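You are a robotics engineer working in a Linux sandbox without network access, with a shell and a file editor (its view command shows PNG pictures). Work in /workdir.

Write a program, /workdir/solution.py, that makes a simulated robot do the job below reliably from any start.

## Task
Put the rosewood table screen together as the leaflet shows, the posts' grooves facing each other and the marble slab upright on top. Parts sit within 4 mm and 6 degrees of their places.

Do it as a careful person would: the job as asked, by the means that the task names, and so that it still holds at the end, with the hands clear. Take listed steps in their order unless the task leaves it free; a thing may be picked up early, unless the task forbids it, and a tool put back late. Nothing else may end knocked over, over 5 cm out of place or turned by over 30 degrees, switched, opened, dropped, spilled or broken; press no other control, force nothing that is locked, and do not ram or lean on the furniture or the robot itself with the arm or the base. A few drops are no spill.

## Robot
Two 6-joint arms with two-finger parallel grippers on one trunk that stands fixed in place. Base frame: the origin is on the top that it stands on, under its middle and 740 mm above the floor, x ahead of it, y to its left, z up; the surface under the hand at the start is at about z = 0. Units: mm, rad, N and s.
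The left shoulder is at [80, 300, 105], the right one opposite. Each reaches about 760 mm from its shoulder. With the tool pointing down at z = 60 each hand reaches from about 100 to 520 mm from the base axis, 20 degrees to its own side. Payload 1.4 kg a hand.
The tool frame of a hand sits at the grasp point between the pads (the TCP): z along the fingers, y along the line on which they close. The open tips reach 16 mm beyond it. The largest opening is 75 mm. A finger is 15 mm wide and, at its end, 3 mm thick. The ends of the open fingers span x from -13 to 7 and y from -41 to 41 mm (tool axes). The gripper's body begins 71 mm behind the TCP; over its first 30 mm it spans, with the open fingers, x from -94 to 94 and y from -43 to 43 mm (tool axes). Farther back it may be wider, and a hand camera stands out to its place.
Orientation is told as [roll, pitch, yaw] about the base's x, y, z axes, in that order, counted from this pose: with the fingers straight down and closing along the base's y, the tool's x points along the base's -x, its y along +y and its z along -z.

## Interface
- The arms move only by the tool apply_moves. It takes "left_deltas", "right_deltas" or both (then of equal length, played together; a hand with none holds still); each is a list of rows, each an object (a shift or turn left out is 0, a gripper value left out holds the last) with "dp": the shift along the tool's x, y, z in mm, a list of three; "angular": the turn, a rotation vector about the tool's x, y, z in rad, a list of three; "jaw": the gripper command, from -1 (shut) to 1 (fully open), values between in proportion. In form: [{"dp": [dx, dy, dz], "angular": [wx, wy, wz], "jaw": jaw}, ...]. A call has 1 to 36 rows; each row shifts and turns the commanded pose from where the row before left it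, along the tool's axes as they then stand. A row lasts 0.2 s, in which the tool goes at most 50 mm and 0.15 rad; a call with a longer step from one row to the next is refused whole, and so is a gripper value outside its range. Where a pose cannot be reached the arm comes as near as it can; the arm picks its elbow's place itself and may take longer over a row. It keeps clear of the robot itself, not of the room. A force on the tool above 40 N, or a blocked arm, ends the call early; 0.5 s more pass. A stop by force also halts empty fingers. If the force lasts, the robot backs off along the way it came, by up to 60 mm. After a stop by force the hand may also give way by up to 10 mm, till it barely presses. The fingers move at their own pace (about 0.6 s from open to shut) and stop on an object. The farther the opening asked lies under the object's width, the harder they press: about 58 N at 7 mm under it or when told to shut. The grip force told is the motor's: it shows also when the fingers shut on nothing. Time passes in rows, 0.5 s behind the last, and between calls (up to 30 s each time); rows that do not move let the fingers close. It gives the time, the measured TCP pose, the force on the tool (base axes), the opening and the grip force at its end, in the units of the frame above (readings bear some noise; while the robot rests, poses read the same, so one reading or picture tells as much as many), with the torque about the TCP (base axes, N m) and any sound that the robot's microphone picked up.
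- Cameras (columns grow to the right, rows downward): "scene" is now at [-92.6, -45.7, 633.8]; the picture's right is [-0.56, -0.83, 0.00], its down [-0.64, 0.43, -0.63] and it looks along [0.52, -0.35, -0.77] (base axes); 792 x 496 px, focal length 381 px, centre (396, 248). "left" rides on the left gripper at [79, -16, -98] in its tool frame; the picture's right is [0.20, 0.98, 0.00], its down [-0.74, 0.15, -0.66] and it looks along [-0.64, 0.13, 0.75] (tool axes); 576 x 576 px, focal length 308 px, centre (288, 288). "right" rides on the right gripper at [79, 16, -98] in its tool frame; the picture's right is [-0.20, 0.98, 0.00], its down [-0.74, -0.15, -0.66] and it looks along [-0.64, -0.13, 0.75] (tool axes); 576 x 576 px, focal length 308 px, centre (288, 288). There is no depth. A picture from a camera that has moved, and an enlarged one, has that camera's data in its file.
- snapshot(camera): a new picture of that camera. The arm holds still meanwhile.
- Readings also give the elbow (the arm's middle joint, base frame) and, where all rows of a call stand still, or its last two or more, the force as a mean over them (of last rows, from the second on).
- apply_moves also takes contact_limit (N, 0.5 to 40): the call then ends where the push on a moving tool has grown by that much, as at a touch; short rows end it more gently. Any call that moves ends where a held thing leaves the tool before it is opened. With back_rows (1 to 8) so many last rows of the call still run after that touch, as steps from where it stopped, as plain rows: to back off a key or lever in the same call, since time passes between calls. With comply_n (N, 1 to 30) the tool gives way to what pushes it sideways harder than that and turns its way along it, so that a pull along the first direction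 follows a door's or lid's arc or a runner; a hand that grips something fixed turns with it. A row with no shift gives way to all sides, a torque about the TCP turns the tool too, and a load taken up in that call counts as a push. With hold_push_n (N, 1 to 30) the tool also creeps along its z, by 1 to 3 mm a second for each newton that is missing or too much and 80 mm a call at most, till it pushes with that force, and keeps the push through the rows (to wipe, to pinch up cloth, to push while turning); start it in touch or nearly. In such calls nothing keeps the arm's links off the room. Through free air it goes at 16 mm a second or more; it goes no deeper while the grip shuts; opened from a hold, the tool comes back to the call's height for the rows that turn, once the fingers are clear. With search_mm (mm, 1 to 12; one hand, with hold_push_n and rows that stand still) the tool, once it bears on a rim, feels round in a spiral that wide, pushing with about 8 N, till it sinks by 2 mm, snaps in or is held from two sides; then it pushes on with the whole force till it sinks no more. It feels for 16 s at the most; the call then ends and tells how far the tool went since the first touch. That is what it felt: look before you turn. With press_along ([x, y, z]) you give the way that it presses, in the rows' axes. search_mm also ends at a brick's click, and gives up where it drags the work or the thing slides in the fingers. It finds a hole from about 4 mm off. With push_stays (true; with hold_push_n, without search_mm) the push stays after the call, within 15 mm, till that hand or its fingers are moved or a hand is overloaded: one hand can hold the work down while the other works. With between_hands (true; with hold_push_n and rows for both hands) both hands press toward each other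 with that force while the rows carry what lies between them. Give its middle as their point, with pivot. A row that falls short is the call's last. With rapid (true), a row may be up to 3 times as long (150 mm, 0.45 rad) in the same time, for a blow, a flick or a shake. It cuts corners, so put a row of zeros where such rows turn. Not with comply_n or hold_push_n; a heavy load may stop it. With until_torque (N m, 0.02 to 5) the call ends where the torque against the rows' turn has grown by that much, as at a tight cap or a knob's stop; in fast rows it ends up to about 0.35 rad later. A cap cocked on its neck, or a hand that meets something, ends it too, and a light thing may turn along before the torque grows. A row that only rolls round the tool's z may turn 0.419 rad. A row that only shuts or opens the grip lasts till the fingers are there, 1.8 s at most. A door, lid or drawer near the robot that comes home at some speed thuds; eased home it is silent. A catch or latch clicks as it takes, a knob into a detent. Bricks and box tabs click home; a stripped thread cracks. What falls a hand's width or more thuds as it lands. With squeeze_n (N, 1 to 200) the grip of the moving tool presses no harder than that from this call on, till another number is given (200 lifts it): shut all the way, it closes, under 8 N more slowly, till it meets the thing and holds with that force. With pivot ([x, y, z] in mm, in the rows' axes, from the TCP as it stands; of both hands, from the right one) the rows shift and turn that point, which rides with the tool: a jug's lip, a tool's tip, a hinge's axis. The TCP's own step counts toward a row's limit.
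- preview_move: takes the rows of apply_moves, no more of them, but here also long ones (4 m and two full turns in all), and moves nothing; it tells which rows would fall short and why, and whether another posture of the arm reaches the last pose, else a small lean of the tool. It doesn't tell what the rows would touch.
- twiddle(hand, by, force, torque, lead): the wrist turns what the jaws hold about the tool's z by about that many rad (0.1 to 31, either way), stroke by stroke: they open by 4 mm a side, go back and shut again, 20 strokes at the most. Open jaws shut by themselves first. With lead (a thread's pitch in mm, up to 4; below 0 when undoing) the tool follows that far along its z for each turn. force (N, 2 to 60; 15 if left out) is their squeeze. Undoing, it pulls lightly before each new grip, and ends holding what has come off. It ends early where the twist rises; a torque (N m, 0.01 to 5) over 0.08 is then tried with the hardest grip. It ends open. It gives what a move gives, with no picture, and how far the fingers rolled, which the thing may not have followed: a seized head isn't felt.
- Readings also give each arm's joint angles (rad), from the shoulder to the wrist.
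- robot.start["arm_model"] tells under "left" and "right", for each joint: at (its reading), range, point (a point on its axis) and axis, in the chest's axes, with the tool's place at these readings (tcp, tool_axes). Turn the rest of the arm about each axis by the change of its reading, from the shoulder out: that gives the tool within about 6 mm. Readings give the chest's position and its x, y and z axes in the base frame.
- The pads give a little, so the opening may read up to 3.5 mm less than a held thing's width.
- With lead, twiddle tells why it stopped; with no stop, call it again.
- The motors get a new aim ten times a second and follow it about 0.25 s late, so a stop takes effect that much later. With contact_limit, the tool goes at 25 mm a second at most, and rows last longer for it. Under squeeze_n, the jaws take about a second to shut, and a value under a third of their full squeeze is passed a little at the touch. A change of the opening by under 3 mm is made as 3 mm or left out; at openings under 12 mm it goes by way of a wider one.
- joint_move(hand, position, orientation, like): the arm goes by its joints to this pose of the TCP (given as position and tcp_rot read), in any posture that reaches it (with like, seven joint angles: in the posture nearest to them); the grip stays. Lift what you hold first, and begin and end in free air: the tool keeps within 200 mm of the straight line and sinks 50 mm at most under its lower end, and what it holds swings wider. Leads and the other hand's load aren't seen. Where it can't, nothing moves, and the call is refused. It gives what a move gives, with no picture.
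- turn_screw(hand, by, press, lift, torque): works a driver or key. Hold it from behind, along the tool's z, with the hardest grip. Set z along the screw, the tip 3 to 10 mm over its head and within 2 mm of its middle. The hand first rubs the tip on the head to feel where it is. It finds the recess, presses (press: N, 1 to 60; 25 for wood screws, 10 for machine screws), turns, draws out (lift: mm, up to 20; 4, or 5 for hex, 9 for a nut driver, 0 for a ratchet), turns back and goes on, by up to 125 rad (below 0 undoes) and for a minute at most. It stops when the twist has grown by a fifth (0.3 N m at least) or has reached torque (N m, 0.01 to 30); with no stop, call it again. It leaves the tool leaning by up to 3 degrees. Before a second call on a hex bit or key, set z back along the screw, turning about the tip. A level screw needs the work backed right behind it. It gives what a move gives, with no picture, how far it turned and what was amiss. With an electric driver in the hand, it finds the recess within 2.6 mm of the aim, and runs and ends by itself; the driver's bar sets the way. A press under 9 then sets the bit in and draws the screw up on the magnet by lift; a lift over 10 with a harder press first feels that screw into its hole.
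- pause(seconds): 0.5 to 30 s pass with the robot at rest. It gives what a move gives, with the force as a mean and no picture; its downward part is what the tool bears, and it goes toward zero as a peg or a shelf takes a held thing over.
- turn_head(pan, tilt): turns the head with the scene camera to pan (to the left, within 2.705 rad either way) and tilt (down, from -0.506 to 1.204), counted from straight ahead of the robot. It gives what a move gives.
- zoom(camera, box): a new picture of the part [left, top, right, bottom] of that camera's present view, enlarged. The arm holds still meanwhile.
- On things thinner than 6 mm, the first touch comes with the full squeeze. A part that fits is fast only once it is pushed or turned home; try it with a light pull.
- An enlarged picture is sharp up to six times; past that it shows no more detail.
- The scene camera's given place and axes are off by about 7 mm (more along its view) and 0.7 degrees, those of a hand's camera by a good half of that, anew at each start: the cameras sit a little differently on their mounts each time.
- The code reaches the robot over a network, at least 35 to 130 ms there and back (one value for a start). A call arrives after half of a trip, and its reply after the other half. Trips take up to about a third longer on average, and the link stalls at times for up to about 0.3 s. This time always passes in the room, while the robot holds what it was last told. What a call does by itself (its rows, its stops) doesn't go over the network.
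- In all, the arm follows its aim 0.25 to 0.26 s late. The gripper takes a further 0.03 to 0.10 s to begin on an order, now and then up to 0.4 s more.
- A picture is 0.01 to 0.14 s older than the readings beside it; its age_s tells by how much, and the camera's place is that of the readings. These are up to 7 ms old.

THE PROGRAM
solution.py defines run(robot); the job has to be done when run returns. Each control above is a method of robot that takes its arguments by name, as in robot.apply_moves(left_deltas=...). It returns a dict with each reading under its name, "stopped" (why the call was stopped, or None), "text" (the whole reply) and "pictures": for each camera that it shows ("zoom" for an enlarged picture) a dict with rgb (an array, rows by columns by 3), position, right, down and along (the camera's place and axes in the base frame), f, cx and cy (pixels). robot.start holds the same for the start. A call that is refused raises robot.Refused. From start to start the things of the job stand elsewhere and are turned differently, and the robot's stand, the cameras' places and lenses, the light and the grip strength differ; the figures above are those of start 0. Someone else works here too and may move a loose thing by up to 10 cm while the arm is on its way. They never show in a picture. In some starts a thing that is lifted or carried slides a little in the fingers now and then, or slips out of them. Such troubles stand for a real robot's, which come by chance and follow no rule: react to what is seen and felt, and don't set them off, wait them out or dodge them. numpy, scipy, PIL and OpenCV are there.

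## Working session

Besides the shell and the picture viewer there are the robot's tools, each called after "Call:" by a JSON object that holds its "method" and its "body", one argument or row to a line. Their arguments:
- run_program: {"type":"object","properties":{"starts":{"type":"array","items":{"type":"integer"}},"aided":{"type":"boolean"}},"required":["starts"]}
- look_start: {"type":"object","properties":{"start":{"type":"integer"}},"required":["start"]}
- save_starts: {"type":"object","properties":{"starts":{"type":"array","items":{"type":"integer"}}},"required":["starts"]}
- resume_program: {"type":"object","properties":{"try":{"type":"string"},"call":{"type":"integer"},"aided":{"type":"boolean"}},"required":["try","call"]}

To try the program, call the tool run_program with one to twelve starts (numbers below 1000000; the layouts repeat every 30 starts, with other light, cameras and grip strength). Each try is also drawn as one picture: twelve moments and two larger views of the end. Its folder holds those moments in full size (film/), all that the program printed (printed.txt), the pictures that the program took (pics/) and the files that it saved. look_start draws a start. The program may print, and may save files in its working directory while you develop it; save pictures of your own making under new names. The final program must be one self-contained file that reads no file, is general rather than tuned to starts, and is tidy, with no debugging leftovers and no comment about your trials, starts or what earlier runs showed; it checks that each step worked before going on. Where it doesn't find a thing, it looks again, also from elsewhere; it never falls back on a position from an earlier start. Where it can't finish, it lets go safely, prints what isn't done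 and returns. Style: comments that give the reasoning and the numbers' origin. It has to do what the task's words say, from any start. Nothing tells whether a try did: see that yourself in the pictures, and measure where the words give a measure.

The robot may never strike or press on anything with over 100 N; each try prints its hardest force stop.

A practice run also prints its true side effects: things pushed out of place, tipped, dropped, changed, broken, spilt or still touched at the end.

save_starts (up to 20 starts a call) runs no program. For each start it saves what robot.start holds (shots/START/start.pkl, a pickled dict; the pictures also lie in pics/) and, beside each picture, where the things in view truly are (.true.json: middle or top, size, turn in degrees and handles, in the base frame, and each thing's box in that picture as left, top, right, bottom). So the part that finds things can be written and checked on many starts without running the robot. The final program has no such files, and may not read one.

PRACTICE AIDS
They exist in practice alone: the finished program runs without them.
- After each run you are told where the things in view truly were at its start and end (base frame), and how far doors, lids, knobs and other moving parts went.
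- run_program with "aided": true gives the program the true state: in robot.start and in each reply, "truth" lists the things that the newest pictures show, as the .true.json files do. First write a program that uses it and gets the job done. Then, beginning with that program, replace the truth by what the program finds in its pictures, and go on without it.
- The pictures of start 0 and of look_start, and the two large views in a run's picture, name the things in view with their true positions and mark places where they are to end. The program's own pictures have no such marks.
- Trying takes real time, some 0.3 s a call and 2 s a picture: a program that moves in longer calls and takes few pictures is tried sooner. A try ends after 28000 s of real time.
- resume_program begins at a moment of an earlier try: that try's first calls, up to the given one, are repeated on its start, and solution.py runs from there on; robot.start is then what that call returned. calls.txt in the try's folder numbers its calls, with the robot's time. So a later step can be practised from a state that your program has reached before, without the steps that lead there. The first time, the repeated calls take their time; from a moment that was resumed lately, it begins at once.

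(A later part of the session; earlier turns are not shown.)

View /tmp/a.png

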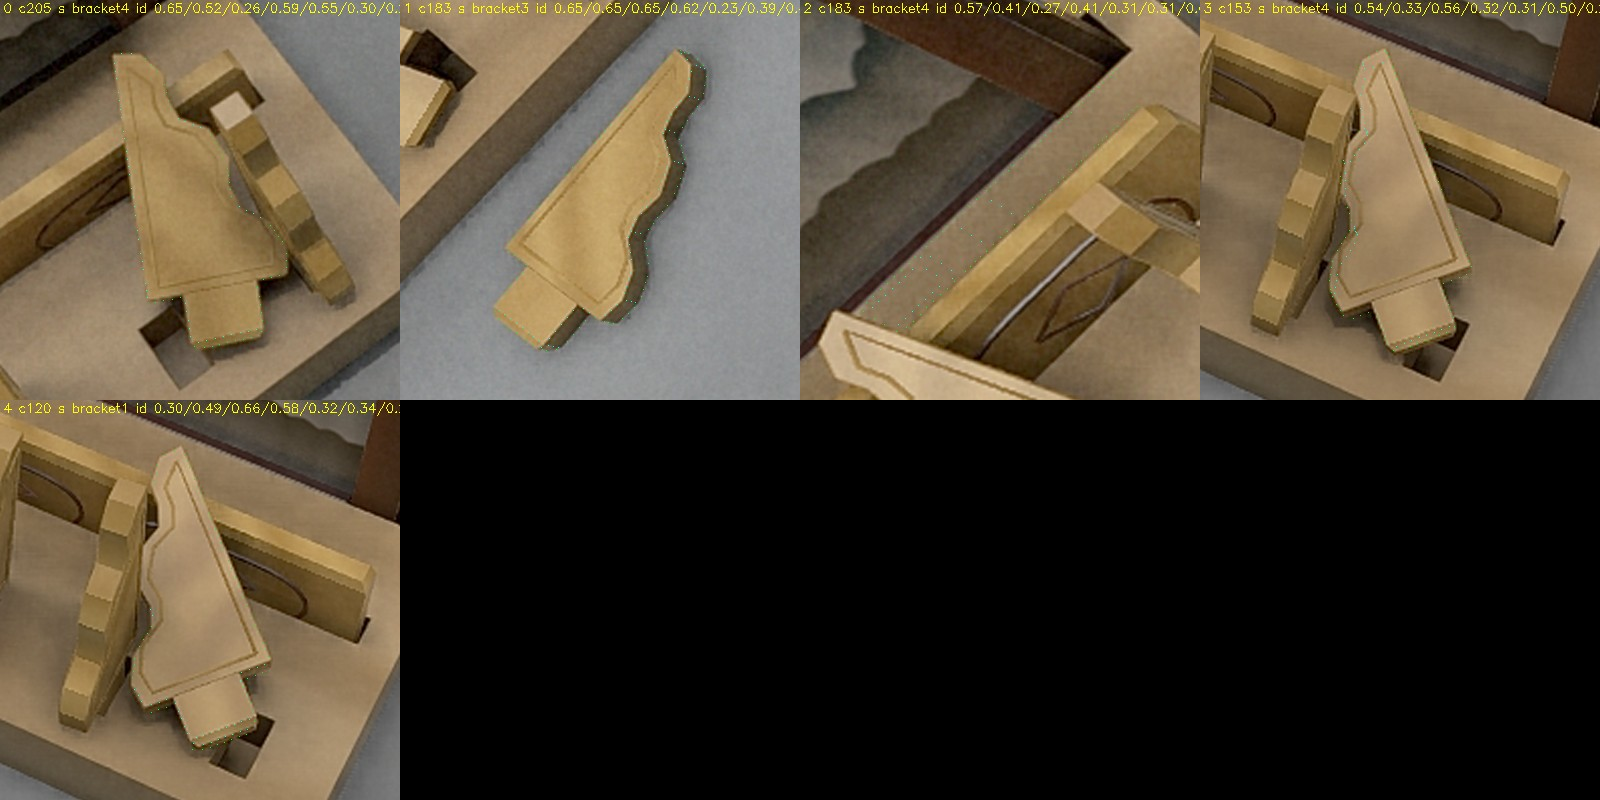

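```bash
cd /workdir; wc src/*.py; cat src/a_geometry.py src/b_parts.py
```

```text
   226   1273   9719 src/a_geometry.py
   121    812   5847 src/b_parts.py
   147   1118   7814 src/c_body.py
   185   1150   9474 src/d_belief.py
   393   2948  21974 src/e_vision.py
   100    833   5336 src/f_grasps.py
   553   4009  32487 src/g_plan.py
   171    972   8323 src/h_arm.py
   314   2035  17980 src/i_eyes.py
   488   2768  24405 src/j_job.py
  2698  17918 143359 total
"""Put the rosewood table screen together.

The leaflet's order is: stand, two posts, four brackets, panel, cross rail, marble slab.  Every
joint has about 0.5 mm of play and a chamfer of about 1.5 mm, while the arms' readings are off by
up to 20 mm.  So the program
  - fits edge models of the parts to pictures, and feeds the fits to one Kalman filter that holds
    the poses of the parts together with the errors of the arms and cameras;
  - plans each step (arm, grasp, way) against a relief of the table, and shifts or turns the stand
    where the wrists could not reach a seat otherwise;
  - lets each part down by position alone: the arms are so soft that an aim a few millimetres
    below a touch presses with a few newtons;
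  - looks at each result, and plans the next step from what it sees.

Units are mm, rad and N.  A pose is a 4 x 4 matrix; a twist is three shifts and a rotation vector.
"""
import contextlib
import functools
import itertools
from collections import namedtuple

import cv2
import numpy as np
from scipy.sparse.csgraph import dijkstra
from scipy.spatial import ConvexHull
from scipy.spatial.transform import Rotation

DEG = np.pi / 180
X, Y, Z = 0, 1, 2
UP = np.array([0.0, 0, 1])


class Trouble(Exception):
    """A step has gone wrong; what to do next has to be planned afresh."""


# ---------------------------------------------------------------------------------------------
# Rigid motions
# ---------------------------------------------------------------------------------------------

def shift(x=0.0, y=0.0, z=0.0):
    """Pose of a pure shift; arrays give an array of poses."""
    place = np.stack(np.broadcast_arrays(x, y, z), -1)
    pose = np.tile(np.eye(4), place.shape[:-1] + (1, 1))
    pose[..., :3, 3] = place
    return pose


def turn(axis, angle):
    """Pose of a pure turn about a coordinate axis; an array gives an array of poses."""
    pose = np.tile(np.eye(4), np.shape(angle) + (1, 1))
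    i, j = (axis + 1) % 3, (axis + 2) % 3
    pose[..., i, i] = pose[..., j, j] = np.cos(angle)
    pose[..., j, i] = np.sin(angle)
    pose[..., i, j] = -np.sin(angle)
    return pose


def make_pose(rotation, place=(0, 0, 0)):
    pose = np.eye(4)
    pose[:3, :3], pose[:3, 3] = rotation, place
    return pose


def twist(motion):
    return make_pose(cv2.Rodrigues(np.array(motion[3:], float))[0], motion[:3])


def untwist(pose):
    return np.r_[pose[:3, 3], Rotation.from_matrix(pose[:3, :3]).as_rotvec()]


def inverse(pose):
    return make_pose(pose[:3, :3].T, -pose[:3, :3].T @ pose[:3, 3])


def apply(pose, points):
    """The points moved by a pose, or by each of an array of poses."""
    return points @ np.swapaxes(pose[..., :3, :3], -1, -2) + pose[..., None, :3, 3]


def adjoint(pose):
    """Matrix that carries a twist from the pose's own frame to its parent's."""
    rotation = pose[:3, :3]
    return np.block([[rotation, np.cross(pose[:3, 3], rotation.T).T], [np.zeros((3, 3)), rotation]])


def gap(a, b):
    """Distance and angle between two poses."""
    motion = untwist(inverse(a) @ b)
    return np.linalg.norm(motion[:3]), np.linalg.norm(motion[3:])


def straight(a, b, step, angle=0.1):
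    """Poses on the straight way from a to b, without a, at most a step and an angle apart."""
    motion = untwist(inverse(a) @ b)
    count = int(max(np.linalg.norm(motion[:3]) / step, np.linalg.norm(motion[3:]) / angle)) + 1
    return np.array([a @ twist(motion * k / count) for k in range(1, count + 1)])


def unit(vectors):
    return vectors / (np.linalg.norm(vectors, axis=-1, keepdims=True) + 1e-12)


# ---------------------------------------------------------------------------------------------
# Shapes: unions of convex solids, each given by its corners
# ---------------------------------------------------------------------------------------------

def box(xs, ys, zs):
    return np.array(list(itertools.product(xs, ys, zs)), float)


def prism(outline, axis, ends):
    return np.array([np.insert(np.array(p, float), axis, end) for end in ends for p in outline])


def rod(centre, radius, axis, ends):
    """Eight-sided stand-in for a cylinder."""
    angles = (np.arange(8) + 0.5) * np.pi / 4
    return prism(centre + radius * np.c_[np.cos(angles), np.sin(angles)], axis, ends)


def chamfered(half_x, half_y, zs, below=(0, 0), above=(0, 0)):
    """Upright bar whose ends are chamfered by (width, height)."""
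    levels = {(zs[0], below[0]), (zs[0] + below[1], 0), (zs[1] - above[1], 0), (zs[1], above[0])}
    return np.vstack([box((cut - half_x, half_x - cut), (cut - half_y, half_y - cut), [z])
                      for z, cut in sorted(levels)])


def both(solids, axis):
    """The solids and their mirror images."""
    return solids + [solid * (1 - 2 * np.eye(3)[axis]) for solid in solids]


def faces_of(solids):
    """Outward face planes, an array of solids by faces by 4, filled up with repeats."""
    found = []
    for solid in solids:
        planes = ConvexHull(solid).equations
        same = np.abs(planes[:, None] - planes).max(2) < 1e-5
        found.append(planes[~np.tril(same, -1).any(1)])
    most = max(map(len, found))
    return np.array([planes[np.arange(most) % len(planes)] for planes in found])


class Body:
    """Solids with their faces, and a skin of points about a step apart for clearance checks."""

    def __init__(self, solids, step):
        self.solids, self.faces = solids, faces_of(solids)
        self.corners = np.vstack(solids)
        self.centre = (self.corners.min(0) + self.corners.max(0)) / 2
        self.radius = np.linalg.norm(self.corners - self.centre, axis=1).max()
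        points = []
        for solid in solids:
            for a, b, c in solid[ConvexHull(solid).simplices]:
                n = int(2 * max(np.linalg.norm(side) for side in (a - b, b - c, c - a)) / step) + 1
                i, j = np.tril_indices(n + 1)
                points.append(a + np.outer(i, b - a) / n + np.outer(j, c - b) / n)
        points = np.vstack(points)
        thinned = points[np.unique(points // step, axis=0, return_index=True)[1]]
        self.skin = np.vstack([self.corners, thinned])

    def holds(self, points, grow=0.0):
        return ((self.faces[..., :3] @ points.T + self.faces[..., 3:]).max(1) < grow).any(0)

    def hides(self, eye, points, grow=0.0, beyond=1.0):
        """Whether it meets the lines of sight to the points, lengthened `beyond` times."""
        hidden = np.zeros(len(points), bool)
        near = np.linalg.norm(np.cross(unit(points - eye), self.centre - eye), axis=1)
        near = near < self.radius + 2 * grow
        if near.any():
            rate = self.faces[..., :3] @ (points[near] - eye).T
            rate[np.abs(rate) < 1e-9] = 1e-9
            cross = (grow - self.faces[..., :3] @ eye - self.faces[..., 3])[..., None] / rate
            enters = np.where(rate < 0, cross, 0).max(1)
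            leaves = np.where(rate > 0, cross, beyond).min(1)
            hidden[near] = (np.maximum(enters, 0) < np.minimum(leaves, beyond)).any(0)
        return hidden


class Shape(Body):
    """A thing's body, with sample points along the edges that a camera can see.

    `holes` add the rims of mortises.  Edges of the solids numbered in `rounded` show only where
    they are the outline.
    """

    def __init__(self, solids, colour, holes=(), rounded=(), step=2.0):
        super().__init__(solids, 3 * step)
        self.colour = colour
        samples = []
        for number, solid in enumerate([*solids, *holes]):
            planes = faces_of([solid])[0]
            on = np.abs(solid @ planes[:, :3].T + planes[:, 3]) < 1e-5
            for i, j in itertools.combinations(range(len(solid)), 2):
                length = np.linalg.norm(solid[j] - solid[i])
                if (on[i] & on[j]).sum() >= 2 and length > 2.4:
                    way = (solid[j] - solid[i]) / length
                    count = max(1, round((length - 1.5) / step))
                    for along in 0.75 + (np.arange(count) + 0.5) / count * (length - 1.5):
                        samples.append([*(solid[i] + along * way), *way, count, number in rounded])
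        samples = np.array(samples)
        # Where solids join flush there is no edge: half of a small circle round it is material.
        points, ways = samples[:, :3], samples[:, 3:6]
        across = unit(np.cross(ways, [0.31, 0.57, 0.76]))
        circle = np.vstack([points + 0.1 * (np.cos(a) * across + np.sin(a) * np.cross(ways, across))
                            for a in np.arange(36) * 10 * DEG])
        material = self.holds(circle) & ~Body(holes, 10).holds(circle) if holes else self.holds(circle)
        filled = material.reshape(36, -1).mean(0)
        samples = samples[(np.abs(filled - 0.5) > 0.06) & (filled > 0.05) & (filled < 0.9)]
        self.points, self.ways = samples[:, :3], samples[:, 3:6]
        self.siblings, self.rounded = samples[:, 6], samples[:, 7] > 0

    def seen_from(self, eye):
        """Which samples show from the eye, and for those on the outline the side (1, -1) of the air."""
        sight = unit(self.points - eye)
        across = np.cross(sight, self.ways)
        shown = (np.linalg.norm(across, axis=1) > 0.3) & ~self.hides(eye, self.points - 0.5 * sight)
        air = np.zeros(len(shown))
        points, across = self.points[shown], 0.3 * unit(across[shown])
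        air[shown] = 1.0 * self.hides(eye, points - across, beyond=3) - self.hides(eye, points + across, beyond=3)
        # A face seen at under 8 degrees mirrors what is behind it, and its far edge is lost.
        shown[shown] = ~self.hides(eye, points - air[shown, None] * across / 0.3 - 7 * sight[shown])
        return shown & ((air != 0) | ~self.rounded), air


# ---------------------------------------------------------------------------------------------
# The kit.  All sizes were measured in enlarged pictures of the parts, to about 0.2 mm.
# ---------------------------------------------------------------------------------------------

FOOT_TOP = 27.6        # height of the stand's feet and beam
POST_X = 78.0          # centre mortises, from the middle of the stand
BRACKET_Y = 29.0       # outer mortises, from the middle of a foot
POST_LENGTH = 125.0    # above the shoulder
TENON_X = 73.5         # ends of panel, rail and slab, from their middle
GROOVE_X = 74.0        # floors of the grooves, from the middle of the stand
PANEL_HEIGHT = 38.4
RAIL_HEIGHT = 16.0
SLAB_HEIGHT = 165.0
HOLDER_TOP = 20.8
SLOT_DEPTH = 14.8
LEAFLET_TOP = (135.0, 265.0)    # its upper edge, behind and above the lower one


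def stand_shape():
    """x along the beam, origin on the table."""
    width = (64.1, 92.0)
    end = prism([(47.8, 0), (63.3, 0), (63.3, 9), (60.9, 16.7), (47.8, 24)], X, width)
    foot = [box(width, (-47.8, 47.8), (3.9, FOOT_TOP))]
    foot += both([end, box(width, (34.5, 47.8), (0, 3.9))], Y)
    beam = box((-64.1, 64.1), (-8.8, 8.8), (14, FOOT_TOP))
    mortises = [box((-6.25, 6.25), (-6.25, 6.25), (9, FOOT_TOP)) + [POST_X, 0, 0]]
    mortises += both([box((-4.25, 4.25), (-9.25, 9.25), (13, FOOT_TOP)) + [POST_X, BRACKET_Y, 0]], Y)
    return Shape(both(foot, X) + [beam], 'rosewood', holes=both(mortises, X))


def post_shape():
    """Upright, groove toward +x, origin at the shoulder above the square tenon."""
    length = (0, POST_LENGTH)
    return Shape([box((-9, 4), (-10, 10), length), *both([box((4, 9), (4.5, 10), length)], Y),
                  chamfered(6, 6, (-18, 0), below=(1.5, 2))], 'rosewood')


def bracket_shape():
    """Upright, straight edge toward +x, origin at the shoulder above the tenon."""
    carved = [(-16.5, 0), (-17.5, 7), (-13.5, 14.5), (-5.8, 20.5), (-5.5, 31), (-2, 40), (6, 45),
              (7, 55), (11.5, 62), (17.9, 62.7)]
    slices = [prism([low, high, (18, high[1]), (18, low[1])], Y, (-4, 4))
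              for low, high in zip(carved, carved[1:])]
    return Shape(slices + [chamfered(9, 4, (-14, 0), below=(1.3, 2))], 'boxwood')


def panel_shape():
    """x along it, origin under its middle (as for the rail and the slab)."""
    return Shape([chamfered(TENON_X, 4, (0, PANEL_HEIGHT), (1.3, 2.5), (1.3, 2.5))], 'boxwood')


def rail_shape():
    section = [(y * side, z) for side in (-1, 1) for y, z in ((7.8, 0), (9, 1.2), (9, 14.8), (7.8, 16))]
    return Shape([prism(section, X, (-68.2, 68.2)),
                  chamfered(TENON_X, 4, (0, RAIL_HEIGHT), (1.3, 2), (1.3, 2))], 'rosewood', rounded=[0])


def slab_shape():
    return Shape([box((-67.8, 67.8), (-7, 7), (0, SLAB_HEIGHT)),
                  chamfered(TENON_X, 4, (0, 70), below=(1.3, 2.5))], 'rosewood')


def holder_shape():
    """x from the brackets toward the slab, origin on the table under the panel."""
    return Shape([box((-71.7, 64.6), (-86, 86), (0, HOLDER_TOP))], 'boxwood')


def leaflet_shape():
    """An easel, y away from the reader, origin under the middle of its front edge."""
    ridge = [np.multiply(LEAFLET_TOP, k / 6) for k in range(7)] + [(193, 0)]
    slices = [np.unique(prism([a, b, (b[0], 0), (a[0], 0)], X, (-210, 210)), axis=0)
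              for a, b in zip(ridge, ridge[1:])]
    return Shape(slices, 'paper', step=8.0)


SHAPES = {'stand': stand_shape(), 'post': post_shape(), 'bracket': bracket_shape(),
          'panel': panel_shape(), 'rail': rail_shape(), 'slab': slab_shape(),
          'holder': holder_shape(), 'leaflet': leaflet_shape()}


def kind_of(name):
    """Things and seats of one kind are told apart by a number: 'post1', 'post2'."""
    return name.rstrip('0123456789')


def shape_of(name):
    return SHAPES[kind_of(name)]


# How things rest on the table, with the middle of their footprint over the origin.
# The first is how a thing is delivered or set down; the others, lying along x, come only of a fall.
RESTS = {'post': [shift(53.5, 0, 9 + roll % 2) @ turn(Y, -90 * DEG) @ turn(Z, roll * 90 * DEG) for roll in range(4)],
         'bracket': [shift(z=14), *(shift(24, 0, 4) @ turn(Y, -90 * DEG) @ turn(Z, np.array([90, -90]) * DEG))],
         **{kind: [np.eye(4)] for kind in ('stand', 'rail', 'holder', 'leaflet')}}

# Where the parts stand in the holder as it is delivered.
SLOTS = {**{f'bracket{n + 1}': shift(-48, y, HOLDER_TOP) for n, y in enumerate((-60, -20, 20, 60))},
         'panel': shift(0, 0, 6) @ turn(Z, 90 * DEG), 'slab': shift(46.4, 0, 6) @ turn(Z, 90 * DEG)}

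# Where they belong on the stand: grooves and straight edges face inward.
SEATS = {'post1': shift(POST_X, 0, FOOT_TOP) @ turn(Z, np.pi), 'post2': shift(-POST_X, 0, FOOT_TOP),
         **{f'bracket{n + 1}': shift(x * POST_X, y * BRACKET_Y, FOOT_TOP) @ turn(Z, -y * 90 * DEG)
            for n, (x, y) in enumerate(((1, 1), (-1, 1), (1, -1), (-1, -1)))},
         'panel': shift(z=FOOT_TOP), 'rail': shift(z=FOOT_TOP + PANEL_HEIGHT),
         'slab': shift(z=FOOT_TOP + PANEL_HEIGHT + RAIL_HEIGHT)}
BARS = ('panel', 'rail', 'slab')    # these slide down the posts' grooves
ORDER = ('post', 'bracket', *BARS)

# How far a part travels from the mouth of its mortise or grooves down to its seat.
TRAVEL = {'post': 18.0, 'bracket': 14.0, 'panel': POST_LENGTH, 'rail': POST_LENGTH - PANEL_HEIGHT,
          'slab': POST_LENGTH - PANEL_HEIGHT - RAIL_HEIGHT}

# In N, from how far the arm sags under them.
WEIGHTS = {'stand': 2.5, 'post': 0.4, 'bracket': 0.1, 'panel': 0.4, 'rail': 0.4, 'slab': 3.0}

# Turns that leave a part as it was.
HALF_TURN = turn(Z, np.pi)
BOTH_WAYS = np.array([np.eye(4), HALF_TURN])
SYMMETRIES = {'post': BOTH_WAYS[:1], 'bracket': BOTH_WAYS[:1], 'panel': BOTH_WAYS, 'rail': BOTH_WAYS, 'slab': BOTH_WAYS}
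```

```bash
cd /workdir; cat src/d_belief.py src/i_eyes.py
```

```text
# ---------------------------------------------------------------------------------------------
# What is believed: where things are, and how the robot's readings err
# ---------------------------------------------------------------------------------------------

# A joint's true angle is its reading plus these terms.  Each row gives the spread, in degrees,
# for the six joints; the sizes come from fitting the terms to many views of a thing at rest.
JOINT_TERMS = DEG * np.array([
    [0.6, 0.6, 0.8, 2.2, 1.8, 1.8],           # a fixed offset
    [0.0, 0.05, 0.08, 0.3, 0.3, 0.3],         # bending, per N m of the weight's torque
    [0.0, 0.15, 0.0, 0.15, 0.15, 0.1],        # play, taken up on the side of that torque
    [0.07, 0.05, 0.05, 0.07, 0.07, 0.15],     # play, taken up by the last motion
    [0.1, 0.1, 0.15, 0.25, 0.2, 0.15],        # per rad away from the working posture
    [0.1, 0.07, 0.09, 0.15, 0.12, 0.15]])     # the rest, which holds only near one posture
USUAL_BENDING = DEG * np.array([0, 0.04, 0.14, 0.45, 0, 0])
WORKING_POSTURE = np.array([0, 0.3, 1.6, 0.8, 0, 0])
REST_RANGE = 0.6       # rad of joint motion over which that rest is forgotten
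# Rough weights in N: (link, weight, place in the link's frame).
LINK_WEIGHTS = ((1, 13.7, (0, 0, 132)), (2, 9.8, (122, 0, 30)), (3, 4.4, (0, 0, -74)),
                (4, 3.9, (0, 0, -30)), (6, 5.9, (-39, 0, -81)))
NO_LOAD = (0.0, (0, 0, 0))    # weight of a held thing, and its place in the tool frame


def spread(shifts, degrees):
    """Covariance of a twist from standard deviations along and about the axes."""
    return np.diag(np.r_[np.ones(3) * shifts, np.ones(3) * degrees * DEG] ** 2)


def on_table(name, pose, millimetres, degrees):
    """Covariance, in its own frame, of a thing that can only shift and turn on the table."""
    into = adjoint(make_pose(pose[:3, :3].T, shape_of(name).centre))
    return into @ spread([millimetres, millimetres, 0.1], np.array([0.05, 0.05, degrees])) @ into.T


class Belief:
    """An error-state Kalman filter over a tree of frames.

    Cameras and things are nodes with a pose relative to a parent: the base (None), a hand, the
    head, the holder or the stand.  A hand's pose follows from its arm's base, the joint readings
    and the error terms above.  One fit of a thing in a picture corrects everything on the way between the two.
    """

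    def __init__(self):
        self.cov = np.zeros((0, 0))
        self.slots, self.parent, self.local = {}, {}, {}
        self.terms, self.joints, self.lag, self.opening, self.load = {}, {}, {}, {}, {}
        for side in SIDES:
            self.reset(side, np.diag(JOINT_TERMS.ravel() ** 2))
            self.terms[side] = np.zeros(JOINT_TERMS.shape)
            self.terms[side][1] = USUAL_BENDING
            self.lag[side], self.load[side] = np.zeros(6), NO_LOAD
            # An arm's base was found up to 17 mm and 1 degree from where the readings have it.
            self.put(f'{side} base', None, NOMINAL[side].base, spread([12, 12, 5], np.array([0.4, 0.8, 0.2])))

    def reset(self, name, cov):
        """Forget how the name's error was tied to the others, and give it this covariance."""
        if name not in self.slots:
            self.slots[name] = slice(len(self.cov), len(self.cov) + len(cov))
            self.cov = np.pad(self.cov, (0, len(cov)))
        slot = self.slots[name]
        self.cov[slot], self.cov[:, slot] = 0, 0
        self.cov[slot, slot] = cov

    def put(self, name, parent, pose, cov):
        self.parent[name], self.local[name] = parent, pose
        self.reset(name, cov)

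    def hand_over(self, name, side, grasp):
        """Tie a thing to the hand that has gripped it: the pads centre it and square it up."""
        pose, rates = self.relative(side, name)
        free, slot = np.diag([1, 0, 1, 0, 1, 0]), self.slots[name]
        self.parent[name], self.local[name] = side, twist(free @ untwist(pose @ grasp)) @ inverse(grasp)
        rates = adjoint(grasp) @ free @ adjoint(pose) @ rates
        self.cov[slot] = rates @ self.cov
        self.cov[:, slot] = self.cov @ rates.T
        self.loosen(name, adjoint(grasp) @ spread(0.4, np.array([1.0, 0.6, 1.0])) @ adjoint(grasp).T)

    def drop(self, name):
        for member in self.family(name):
            del self.parent[member], self.local[member]

    def loosen(self, name, cov):
        self.cov[self.slots[name], self.slots[name]] += cov

    def things(self):
        return [name for name in self.parent if kind_of(name) in SHAPES]

    def family(self, name):
        return [name] + [other for other in self.things() if self.parent[other] == name]

    def scene(self):
        """Poses in the base frame of all things that are not in a hand."""
        return {name: self.pose(name) for name in self.things() if self.parent[name] not in SIDES}

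    def read_arm(self, side, joints, aimed, opening):
        """Take in new readings of an arm, and the joint angles that it was aimed at."""
        moved = np.linalg.norm(joints - self.joints.get(side, joints))
        keep = np.exp(-moved / REST_RANGE)
        rest = slice(self.slots[side].stop - 6, self.slots[side].stop)
        self.terms[side][-1] *= keep
        self.cov[rest] *= keep
        self.cov[:, rest] *= keep
        self.cov[rest, rest] += (1 - keep ** 2) * np.diag(JOINT_TERMS[-1] ** 2)
        self.joints[side], self.opening[side] = joints, opening
        self.lag[side] = np.tanh(np.nan_to_num(aimed - joints) / 0.004)

    def torques(self, side, q):
        """N m with which the weights turn each joint at these readings."""
        links, torque = NOMINAL[side].links(q), np.zeros(6)
        for link, weight, place in (*LINK_WEIGHTS, (6, *self.load[side])):
            point = links[link][:3] @ [*place, 1]
            for joint in range(min(link + 1, 6)):
                arm, axis = point - links[joint][:3, 3], links[joint][:3, JOINT_AXES[joint]]
                torque[joint] += weight * (arm[0] * axis[1] - arm[1] * axis[0]) / 1000
        return torque

    def factors(self, side, q):
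        """What each error term is multiplied by at these joint readings."""
        torque = self.torques(side, q)
        return np.array([np.ones(6), torque, np.tanh(torque / 0.04), self.lag[side],
                         q - WORKING_POSTURE, np.ones(6)])

    def linkage(self, side, near=WORKING_POSTURE):
        """The arm's true kinematics near a posture."""
        return Linkage(side, self.local[f'{side} base'], (self.terms[side] * self.factors(side, near)).sum(0))

    def frame(self, name):
        """Pose in the base frame, and its twist there for each error of the state."""
        if name is None:
            return np.eye(4), np.zeros((6, len(self.cov)))
        if name in SIDES:
            q, rates = self.joints[name], self.frame(f'{name} base')[1]
            factors, links = self.factors(name, q), self.linkage(name, q).links(q)
            axes = np.array([adjoint(link)[:, 3 + axis] for link, axis in zip(links, JOINT_AXES)]).T
            rates[:, self.slots[name]] = np.hstack([axes * row for row in factors])
            return links[-1], rates
        pose, rates = self.frame(self.parent[name])
        pose = pose @ self.local[name]
        rates[:, self.slots[name]] = adjoint(pose)
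        return pose, rates

    def pose(self, name):
        if name is None:
            return np.eye(4)
        if name in SIDES:
            return self.linkage(name, self.joints[name]).tool(self.joints[name])
        return self.pose(self.parent[name]) @ self.local[name]

    def relative(self, observer, name):
        """The name's pose as seen from the observer, and its own-frame twist for each error."""
        (near, near_rates), (far, far_rates) = self.frame(observer), self.frame(name)
        return inverse(near) @ far, adjoint(inverse(far)) @ (far_rates - near_rates)

    def doubt(self, observer, name):
        """Covariance of that relative pose."""
        rates = self.relative(observer, name)[1]
        return rates @ self.cov @ rates.T

    def observe(self, observer, name, measured, information):
        """Iterated Kalman update with a measured relative pose and its information matrix."""
        applied = np.zeros(len(self.cov))
        for _ in range(3):
            pose, rates = self.relative(observer, name)
            linked = self.cov @ rates.T
            gain = linked @ np.linalg.solve(np.eye(6) + information @ rates @ linked, information)
            step = gain @ (untwist(inverse(pose) @ measured) + rates @ applied) - applied
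            applied += step
            for node in self.parent:
                self.local[node] = self.local[node] @ twist(step[self.slots[node]])
            for side in SIDES:
                self.terms[side] += step[self.slots[side]].reshape(JOINT_TERMS.shape)
        self.cov -= gain @ linked.T
        self.cov = (self.cov + self.cov.T) / 2

    def bodies(self):
        """Name, body and pose of everything that can stand in a camera's way."""
        found = [(name, shape_of(name), self.pose(name)) for name in self.things()]
        for side in SIDES:
            q = self.joints[side]
            found += [(side, *piece) for piece in self.linkage(side, q).bodies(q, self.opening[side])]
        return found + [('trunk', *piece) for piece in self.fixed_bodies()]

    def fixed_bodies(self):
        return [(TRUNK, np.eye(4))] + [(TURRET, self.local[f'{side} base']) for side in SIDES]


# ---------------------------------------------------------------------------------------------
# Looking
# ---------------------------------------------------------------------------------------------

# Share of a model's edges that a fit finds: 0.4 to 0.85 if it is true, by the light; at most 0.33
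# after a wide search in a wrong place, and under 0.2 on the bare table.
FOUND, STILL_THERE = 0.45, 0.27
LIKELY = {'leaflet': 0.15, 'post': 0.62, 'rail': 0.62}    # colour scores worth a closer look; else 0.5
HEAD_TILT = 0.887      # shows the table from the robot's foot to the leaflet
THINGS = ('holder', 'leaflet1', 'leaflet2', 'stand', 'post1', 'post2', 'rail', *SLOTS)


def node_of(camera):
    return f'{camera} camera'


def verdict(fit):
    """Whether a thing is there by this fit: True, False, or None if too little of it shows."""
    if fit is None or fit.shown < 0.12 and fit.support < 0.6:
        return None
    return True if fit.support > STILL_THERE else False if fit.shown > 0.3 else None


class Eyes:
    def __init__(self, robot, belief, arms):
        self.robot, self.belief, self.arms = robot, belief, arms
        self.lenses = {camera: View(node_of(camera), picture) for camera, picture in robot.start['pictures'].items()}
        self.mounts = {}
        self.contents = {'holder': SLOTS}    # what stands in the things that are yet to be found
        self.fallen = set()                  # parts that may lie any way up, and lean on something
        # The mounts are off by some 7 mm and 0.7 degrees, the hands' by half of that; most along the view.
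        belief.put('head', None, camera_pose(robot.start['pictures']['scene']), spread(0.3, 0.03))
        belief.put(node_of('scene'), 'head', np.eye(4), spread([4, 4, 8], 0.5))

    def mount(self, side):
        """Learn where a resting hand's camera is said to sit."""
        picture = self.robot.snapshot(camera=side)['pictures'][side]
        self.mounts[side] = inverse(NOMINAL[side].tool(self.belief.joints[side])) @ camera_pose(picture)
        self.belief.put(node_of(side), side, self.mounts[side], spread([2.5, 2.5, 5], 0.3))

    def view(self, camera, window=None):
        if window is None:
            picture = self.robot.snapshot(camera=camera)['pictures'][camera]
        else:
            picture = self.robot.zoom(camera=camera, box=window)['pictures']['zoom']
        if camera in SIDES:
            joints = NOMINAL[camera].joints(camera_pose(picture) @ inverse(self.mounts[camera]))
            if np.isfinite(joints).all():
                self.arms[camera].note_joints(joints, self.belief.opening[camera])
        return View(node_of(camera), picture, window and self.lenses[camera].grey)

    def turn_head(self, pan, tilt=HEAD_TILT):
        self.robot.turn_head(pan=float(pan), tilt=float(tilt))
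        picture = self.robot.snapshot(camera='scene')['pictures']['scene']
        self.belief.put('head', None, camera_pose(picture), spread(0.3, 0.03))
        return View(node_of('scene'), picture)

    def close_up(self, camera, points, margin):
        """An enlarged view of these points of the base frame, with some mm round them."""
        lens = self.lenses[camera]
        seen = apply(inverse(self.belief.pose(lens.camera)), points)
        if camera == 'scene' and not lens.covers(seen, 25).all():
            x, y, z = points.mean(0) - self.belief.pose('head')[:3, 3]
            self.turn_head(np.arctan2(y, x), min(np.arctan2(-z, np.hypot(x, y)), 1.2))
            seen = apply(inverse(self.belief.pose(lens.camera)), points)
        pixels, border = lens.project(seen), margin * lens.focal / np.maximum(seen[:, 2:], 50)
        low, high = np.clip([(pixels - border).min(0), (pixels + border).max(0)], 0, lens.size)
        share = max(((high - low) / lens.size).max(), 1 / 5)
        if share > 0.9:
            return self.view(camera)
        low = np.clip((low + high - share * lens.size) / 2, 0, (1 - share) * lens.size)
        return self.view(camera, np.r_[low, low + share * lens.size].round().tolist())

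    def corners(self, names):
        return np.vstack([apply(self.belief.pose(name), shape_of(name).corners) for name in names])

    def freedoms(self, name):
        """Covariances of how a thing may have moved, when it has: the likely way first."""
        parent, pose = self.belief.parent[name], self.belief.local[name]
        if parent is None and name in self.fallen:
            about = adjoint(shift(*shape_of(name).centre))
            return [about @ spread(4, 5) @ about.T]
        if parent is None:
            return [on_table(name, pose, 10, 6)]
        if parent in SIDES:
            # Between the pads it slides downward, and hardly turns.  Seen edge on, it would fit
            # many a wrong pose if it were given more freedom.
            down = np.r_[unit(self.belief.pose(parent)[2, :3] * [1, 0, 1]), 0, 0, 0]
            slides = spread([0.8, 0.3, 0.8], np.array([0.5, 1.5, 0.5])) + 7 ** 2 * np.outer(down, down)
            return [adjoint(inverse(pose)) @ cov @ adjoint(inverse(pose)).T
                    for cov in (slides, spread([5, 0.3, 5], np.array([0.5, 4, 0.5])))]
        if parent == 'holder':    # its slots are wide enough to lean in
            return [spread([0.7, 0.8, 0.4], np.array([6, 1.5, 1.5])), spread([2, 2, 5], np.array([10, 4, 3]))]
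        if name in BARS:    # they can push the posts aside, or bind
            return [spread([2.5, 1.2, height], np.array([1.2, 0.7, 0.7])) for height in (0.7, 15)]
        return [spread([0.6, 0.8, height], 1.5) for height in (3, 6)]

    def around(self, eye):
        """The bodies other than the camera's own housing."""
        return [(owner, body, pose) for owner, body, pose in self.belief.bodies()
                if not body.holds(apply(inverse(pose), eye[None, :3, 3]), 3.0)[0]]

    def model(self, view, name):
        """The thing with all that stands in it, and whatever may hide them in this view."""
        belief, family = self.belief, self.belief.family(name)
        members = [(shape_of(member), np.eye(4) if member == name else belief.local[member]) for member in family]
        eye = belief.pose(view.camera)
        others = [(body, inverse(eye) @ pose, 8.0 if owner in SIDES and node_of(owner) != view.camera else 1.0)
                  for owner, body, pose in self.around(eye) if owner not in family]
        return members, others

    def fit(self, view, name, slack_cov=0.0):
        members, others = self.model(view, name)
        expected = self.belief.relative(view.camera, name)[0]
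        return fit_model(view, members, expected, self.belief.doubt(view.camera, name) + slack_cov, others)

    def recognise(self, view, name):
        """Correct the belief by this view of a thing.  True, False, or None if too little shows."""
        if name == 'slab' and node_of(self.belief.parent[name]) == view.camera:
            if slide := slide_of(view, SHAPES[name], self.belief.relative(view.camera, name)[0]):
                self.belief.local[name] = self.belief.local[name] @ shift(z=-slide)
                self.belief.loosen(name, spread([1, 0.2, 1.5], 0.3))
        freedoms = self.freedoms(name)
        self.belief.loosen(name, 0.04 ** 2 * freedoms[0])
        fit, taken = self.fit(view, name), 0.0
        least = STILL_THERE if self.belief.parent[name] in SIDES else FOUND    # the grip tells that it is there
        for freedom in freedoms:
            moved = fit and self.fit(view, name, freedom)
            if moved and moved.shown > 0.12 and moved.support > least and outdoes(view, moved, fit):
                fit, taken = moved, freedom
        self.belief.loosen(name, taken)
        if verdict(fit):
            self.belief.observe(view.camera, name, fit.pose, fit.information)
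        return verdict(fit)

    def view_of(self, camera, names):
        doubt = max(np.sqrt(self.belief.doubt(node_of(camera), name).diagonal()[:3].max()) for name in names)
        points = self.corners([member for name in names for member in self.belief.family(name)])
        return self.close_up(camera, points, 14 + 2.5 * doubt)

    def look(self, camera, names):
        """Look at the things in one picture; tells for each whether it was there."""
        view = self.view_of(camera, names)
        return {name: self.recognise(view, name) for name in names}

    def has_risen(self, camera, name):
        """Whether a thing that should lie on the table is seen to have been pulled up."""
        view = self.close_up(camera, self.corners([name]), 40)
        down, up = self.fit(view, name), self.fit(view, name, spread([1.5, 1.5, 15], np.array([3, 3, 1])))
        return bool(down and up and outdoes(view, up, down) and (self.belief.pose(view.camera) @ up.pose)[2, 3] > 7)

    def forget(self, name):
        self.contents[name] = {member: self.belief.local[member] for member in self.belief.family(name)[1:]}
        self.belief.drop(name)

    def on_table(self):
        return [name for name in self.belief.things() if self.belief.parent[name] is None and kind_of(name) != 'leaflet']

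    def review(self):
        """Look again at all that is known, and forget what has gone."""
        for name in self.on_table():
            view = self.view_of('scene', [name])
            if self.recognise(view, name) is False:
                self.forget(name)
                continue
            # Parts that stand in it are partly hidden: good enough to count them, not to measure them.
            for member in self.belief.family(name)[1:]:
                if verdict(self.fit(view, member)) is False and self.recognise(view, member) is False:
                    self.forget(member)

    def missing(self, kind=None):
        """The things to be looked for; what stands in a missing thing will be found with it."""
        elsewhere = [member for name, members in self.contents.items() if name not in self.belief.parent
                     for member in members]
        return [name for name in THINGS if kind in (None, kind_of(name))
                and name not in self.belief.parent and name not in elsewhere]

    def lacking(self):
        """A leaflet is only an obstacle, and one that the head cannot see is out of the way."""
        return [name for name in self.missing() if kind_of(name) != 'leaflet']

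    def suppose(self, name, parent, pose):
        self.belief.put(name, parent, pose, spread(0.1, 0.1))
        self.belief.loosen(name, self.freedoms(name)[-1])
        for member, place in self.contents.get(name, {}).items():
            self.belief.put(member, name, place, spread([0.7, 0.7, 0.3], 0.8))

    def credit(self, view, name, fit):
        """How strongly edges and colours speak for a fit; 0 if they leave doubt."""
        members, others = self.model(view, name)
        others = [(shape, fit.pose @ place) for shape, place in members[1:]] + [other[:2] for other in others]
        match = colour_match(view, shape_of(name), fit.pose, others)
        # A true fit matches by 0.7 or more, except for the leaflet, which is printed all over.
        if fit.support + 0.4 * (match - 0.7) < FOUND or match < 0.4 and kind_of(name) != 'leaflet':
            return 0.0
        # Each edge that is found speaks for a model, and each that is missing against it.
        # A post that is taken end for end has nearly as many, but its match is 0.1 lower.
        return (fit.support - STILL_THERE) * fit.edges.weights.sum() + 200 * match

    def identify(self, camera, guesses):
        """Enlarge the place of these guesses (kind, parent, pose) and take the one that fits best."""
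        points = [apply(self.belief.pose(parent) @ pose, SHAPES[kind].corners) for kind, parent, pose in guesses]
        view, trials = self.close_up(camera, np.vstack(points), 30), []
        for kind, parent, pose in guesses:
            for name in self.missing(kind)[:1]:
                self.suppose(name, parent, pose)
                fit = self.fit(view, name)
                if fit and fit.shown > 0.35 and (credit := self.credit(view, name, fit)):
                    trials.append((credit, fit, name, parent, pose))
                self.belief.drop(name)
        if trials:
            _, fit, name, *place = max(trials, key=lambda trial: trial[0])
            self.suppose(name, *place)
            self.belief.observe(view.camera, name, fit.pose, fit.information)

    def try_usual_places(self, camera):
        """A lost part may well be in its slot or in its seat."""
        for parent, places in (('holder', SLOTS), ('stand', SEATS)):
            for seat, pose in places.items():
                kind = kind_of(seat)
                taken = any(gap(pose, self.belief.local[name])[0] < 10 for name in self.belief.family(parent)[1:])
                if parent in self.belief.parent and self.missing(kind) and not taken:
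                    poses = pose @ turn(Z, np.arange(4 if kind == 'post' else 1) * 90 * DEG)
                    self.identify(camera, [(kind, parent, turned) for turned in poses])

    def seek(self, camera, kind, middle, half):
        """Look for a fallen part within `half` mm of a point; it may lean on whatever is there."""
        view, shape, scene = self.close_up(camera, middle[None], half + 30), SHAPES[kind], self.belief.scene()
        eye, known = self.belief.pose(view.camera), []
        for name in self.on_table():
            members, others = self.model(view, name)
            edges, _ = visible_edges(view, members, inverse(eye) @ scene[name], others)
            known.append((apply(scene[name], edges.points), edges.ways @ scene[name][:3, :3].T))
        guesses = []
        for score, pose in rummage(view, eye, middle, half, kind, map(np.vstack, zip(*known)))[:300]:
            # It lies as low on its line of sight as it can, give or take the error of the pose.
            ray = pose[:3] @ [*shape.centre, 1] - eye[:3, 3]
            poses = shift(*np.outer(ray / ray[2], np.arange(0, 90, 2.0) - middle[2])) @ pose
            if len(guesses) < 8 and all(np.abs(apply(pose, shape.corners) - apply(other, shape.corners)).max() > 9
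                                        for other, _ in guesses):
                skin = apply(poses, shape.skin[::7]).reshape(-1, 3)
                sunk = np.any([skin[:, 2] < -1] + [shape_of(name).holds(apply(inverse(at), skin), -1.0)
                                                  for name, at in scene.items()], 0)
                guesses.append((pose, poses[(sunk.reshape(len(poses), -1).mean(1) < 0.04).argmax()]))
        self.identify(camera, [(kind, None, pose) for _, pose in guesses])

    def survey(self):
        """Search the whole table with the head's camera."""
        if not self.lacking():
            return
        shots = [(self.turn_head(pan), self.belief.pose('head')) for pan in (0.35, -0.7)]
        for kind in dict.fromkeys(map(kind_of, THINGS)):
            for view, head in shots:
                self.comb('scene', view, head @ self.belief.local[view.camera], kind)
        self.try_usual_places('scene')

    def glance(self, side):
        """Take in all that a hand's camera sees."""
        view = self.view(side)
        for name in self.on_table():
            self.recognise(view, name)
        for kind in dict.fromkeys(map(kind_of, self.lacking())):
            self.comb(side, view, self.belief.pose(view.camera), kind)

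    def in_sight(self, side, q, points):
        """For each posture, which points the hand's camera would see well."""
        cameras = self.belief.linkage(side).tool(q) @ self.mounts[side]
        rays = points - cameras[:, None, :3, 3]
        seen, distance = rays @ cameras[:, :3, :3], np.linalg.norm(rays, axis=2)
        # The fingers cover the lower half of the picture.
        return (self.lenses[side].covers(seen, 110) & (seen[..., 1] < 0)
                & (distance < 420) & (rays[..., 2] < -0.55 * distance))

    def hidden(self, points):
        """Which of the points the head's camera cannot see."""
        eye = self.belief.pose(node_of('scene'))[:3, 3]
        hidden = np.zeros(len(points), bool)
        for _, body, pose in self.belief.bodies():
            hidden |= body.hides(apply(inverse(pose), eye[None])[0], apply(inverse(pose), points), 5.0)
            hidden &= ~body.holds(apply(inverse(pose), points), 5.0)
        return hidden

    def comb(self, camera, view, eye, kind):
        """Try the likeliest places for a missing kind of thing in one view."""
        if not self.missing(kind):
            return
        covered = silhouettes(view, eye, [piece[1:] for piece in self.around(eye)], 1)
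        found = [place for rest in RESTS.get(kind, ()) for place in search(view, eye, covered, kind, rest)]
        tried = []
        for score, pose in sorted(found, key=lambda place: -place[0]):
            if not self.missing(kind) or len(tried) > 2 or score < LIKELY.get(kind, 0.5):
                break
            centre = (pose @ [*SHAPES[kind].centre, 1])[None, :3]
            taken = any(shape_of(name).holds(apply(inverse(at), centre), 12.0)[0]
                        for name, at in self.belief.scene().items())
            if not taken and all(np.linalg.norm(centre - other) > 15 for other in tried):
                tried.append(centre)
                self.identify(camera, [(other, None, guess) for other, guess in look_alikes(kind, pose)])


def look_alikes(kind, pose):
    """Kinds and poses that show much the same patch of colour."""
    centre = shift(*(pose @ [*SHAPES[kind].centre, 1])[:2])
    about = centre @ HALF_TURN @ inverse(centre)
    if kind in ('holder', 'stand'):
        return [(kind, pose), (kind, about @ pose)]
    if kind not in ('post', 'rail'):
        return [(kind, pose)]
    length = pose[:3, Z if kind == 'post' else X]
    lying = centre @ turn(Z, np.arctan2(length[1], length[0]))
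    return [('rail', lying @ rest) for rest in RESTS['rail']] + [
        ('post', lying @ end @ rest) for rest in RESTS['post'] for end in BOTH_WAYS]
```

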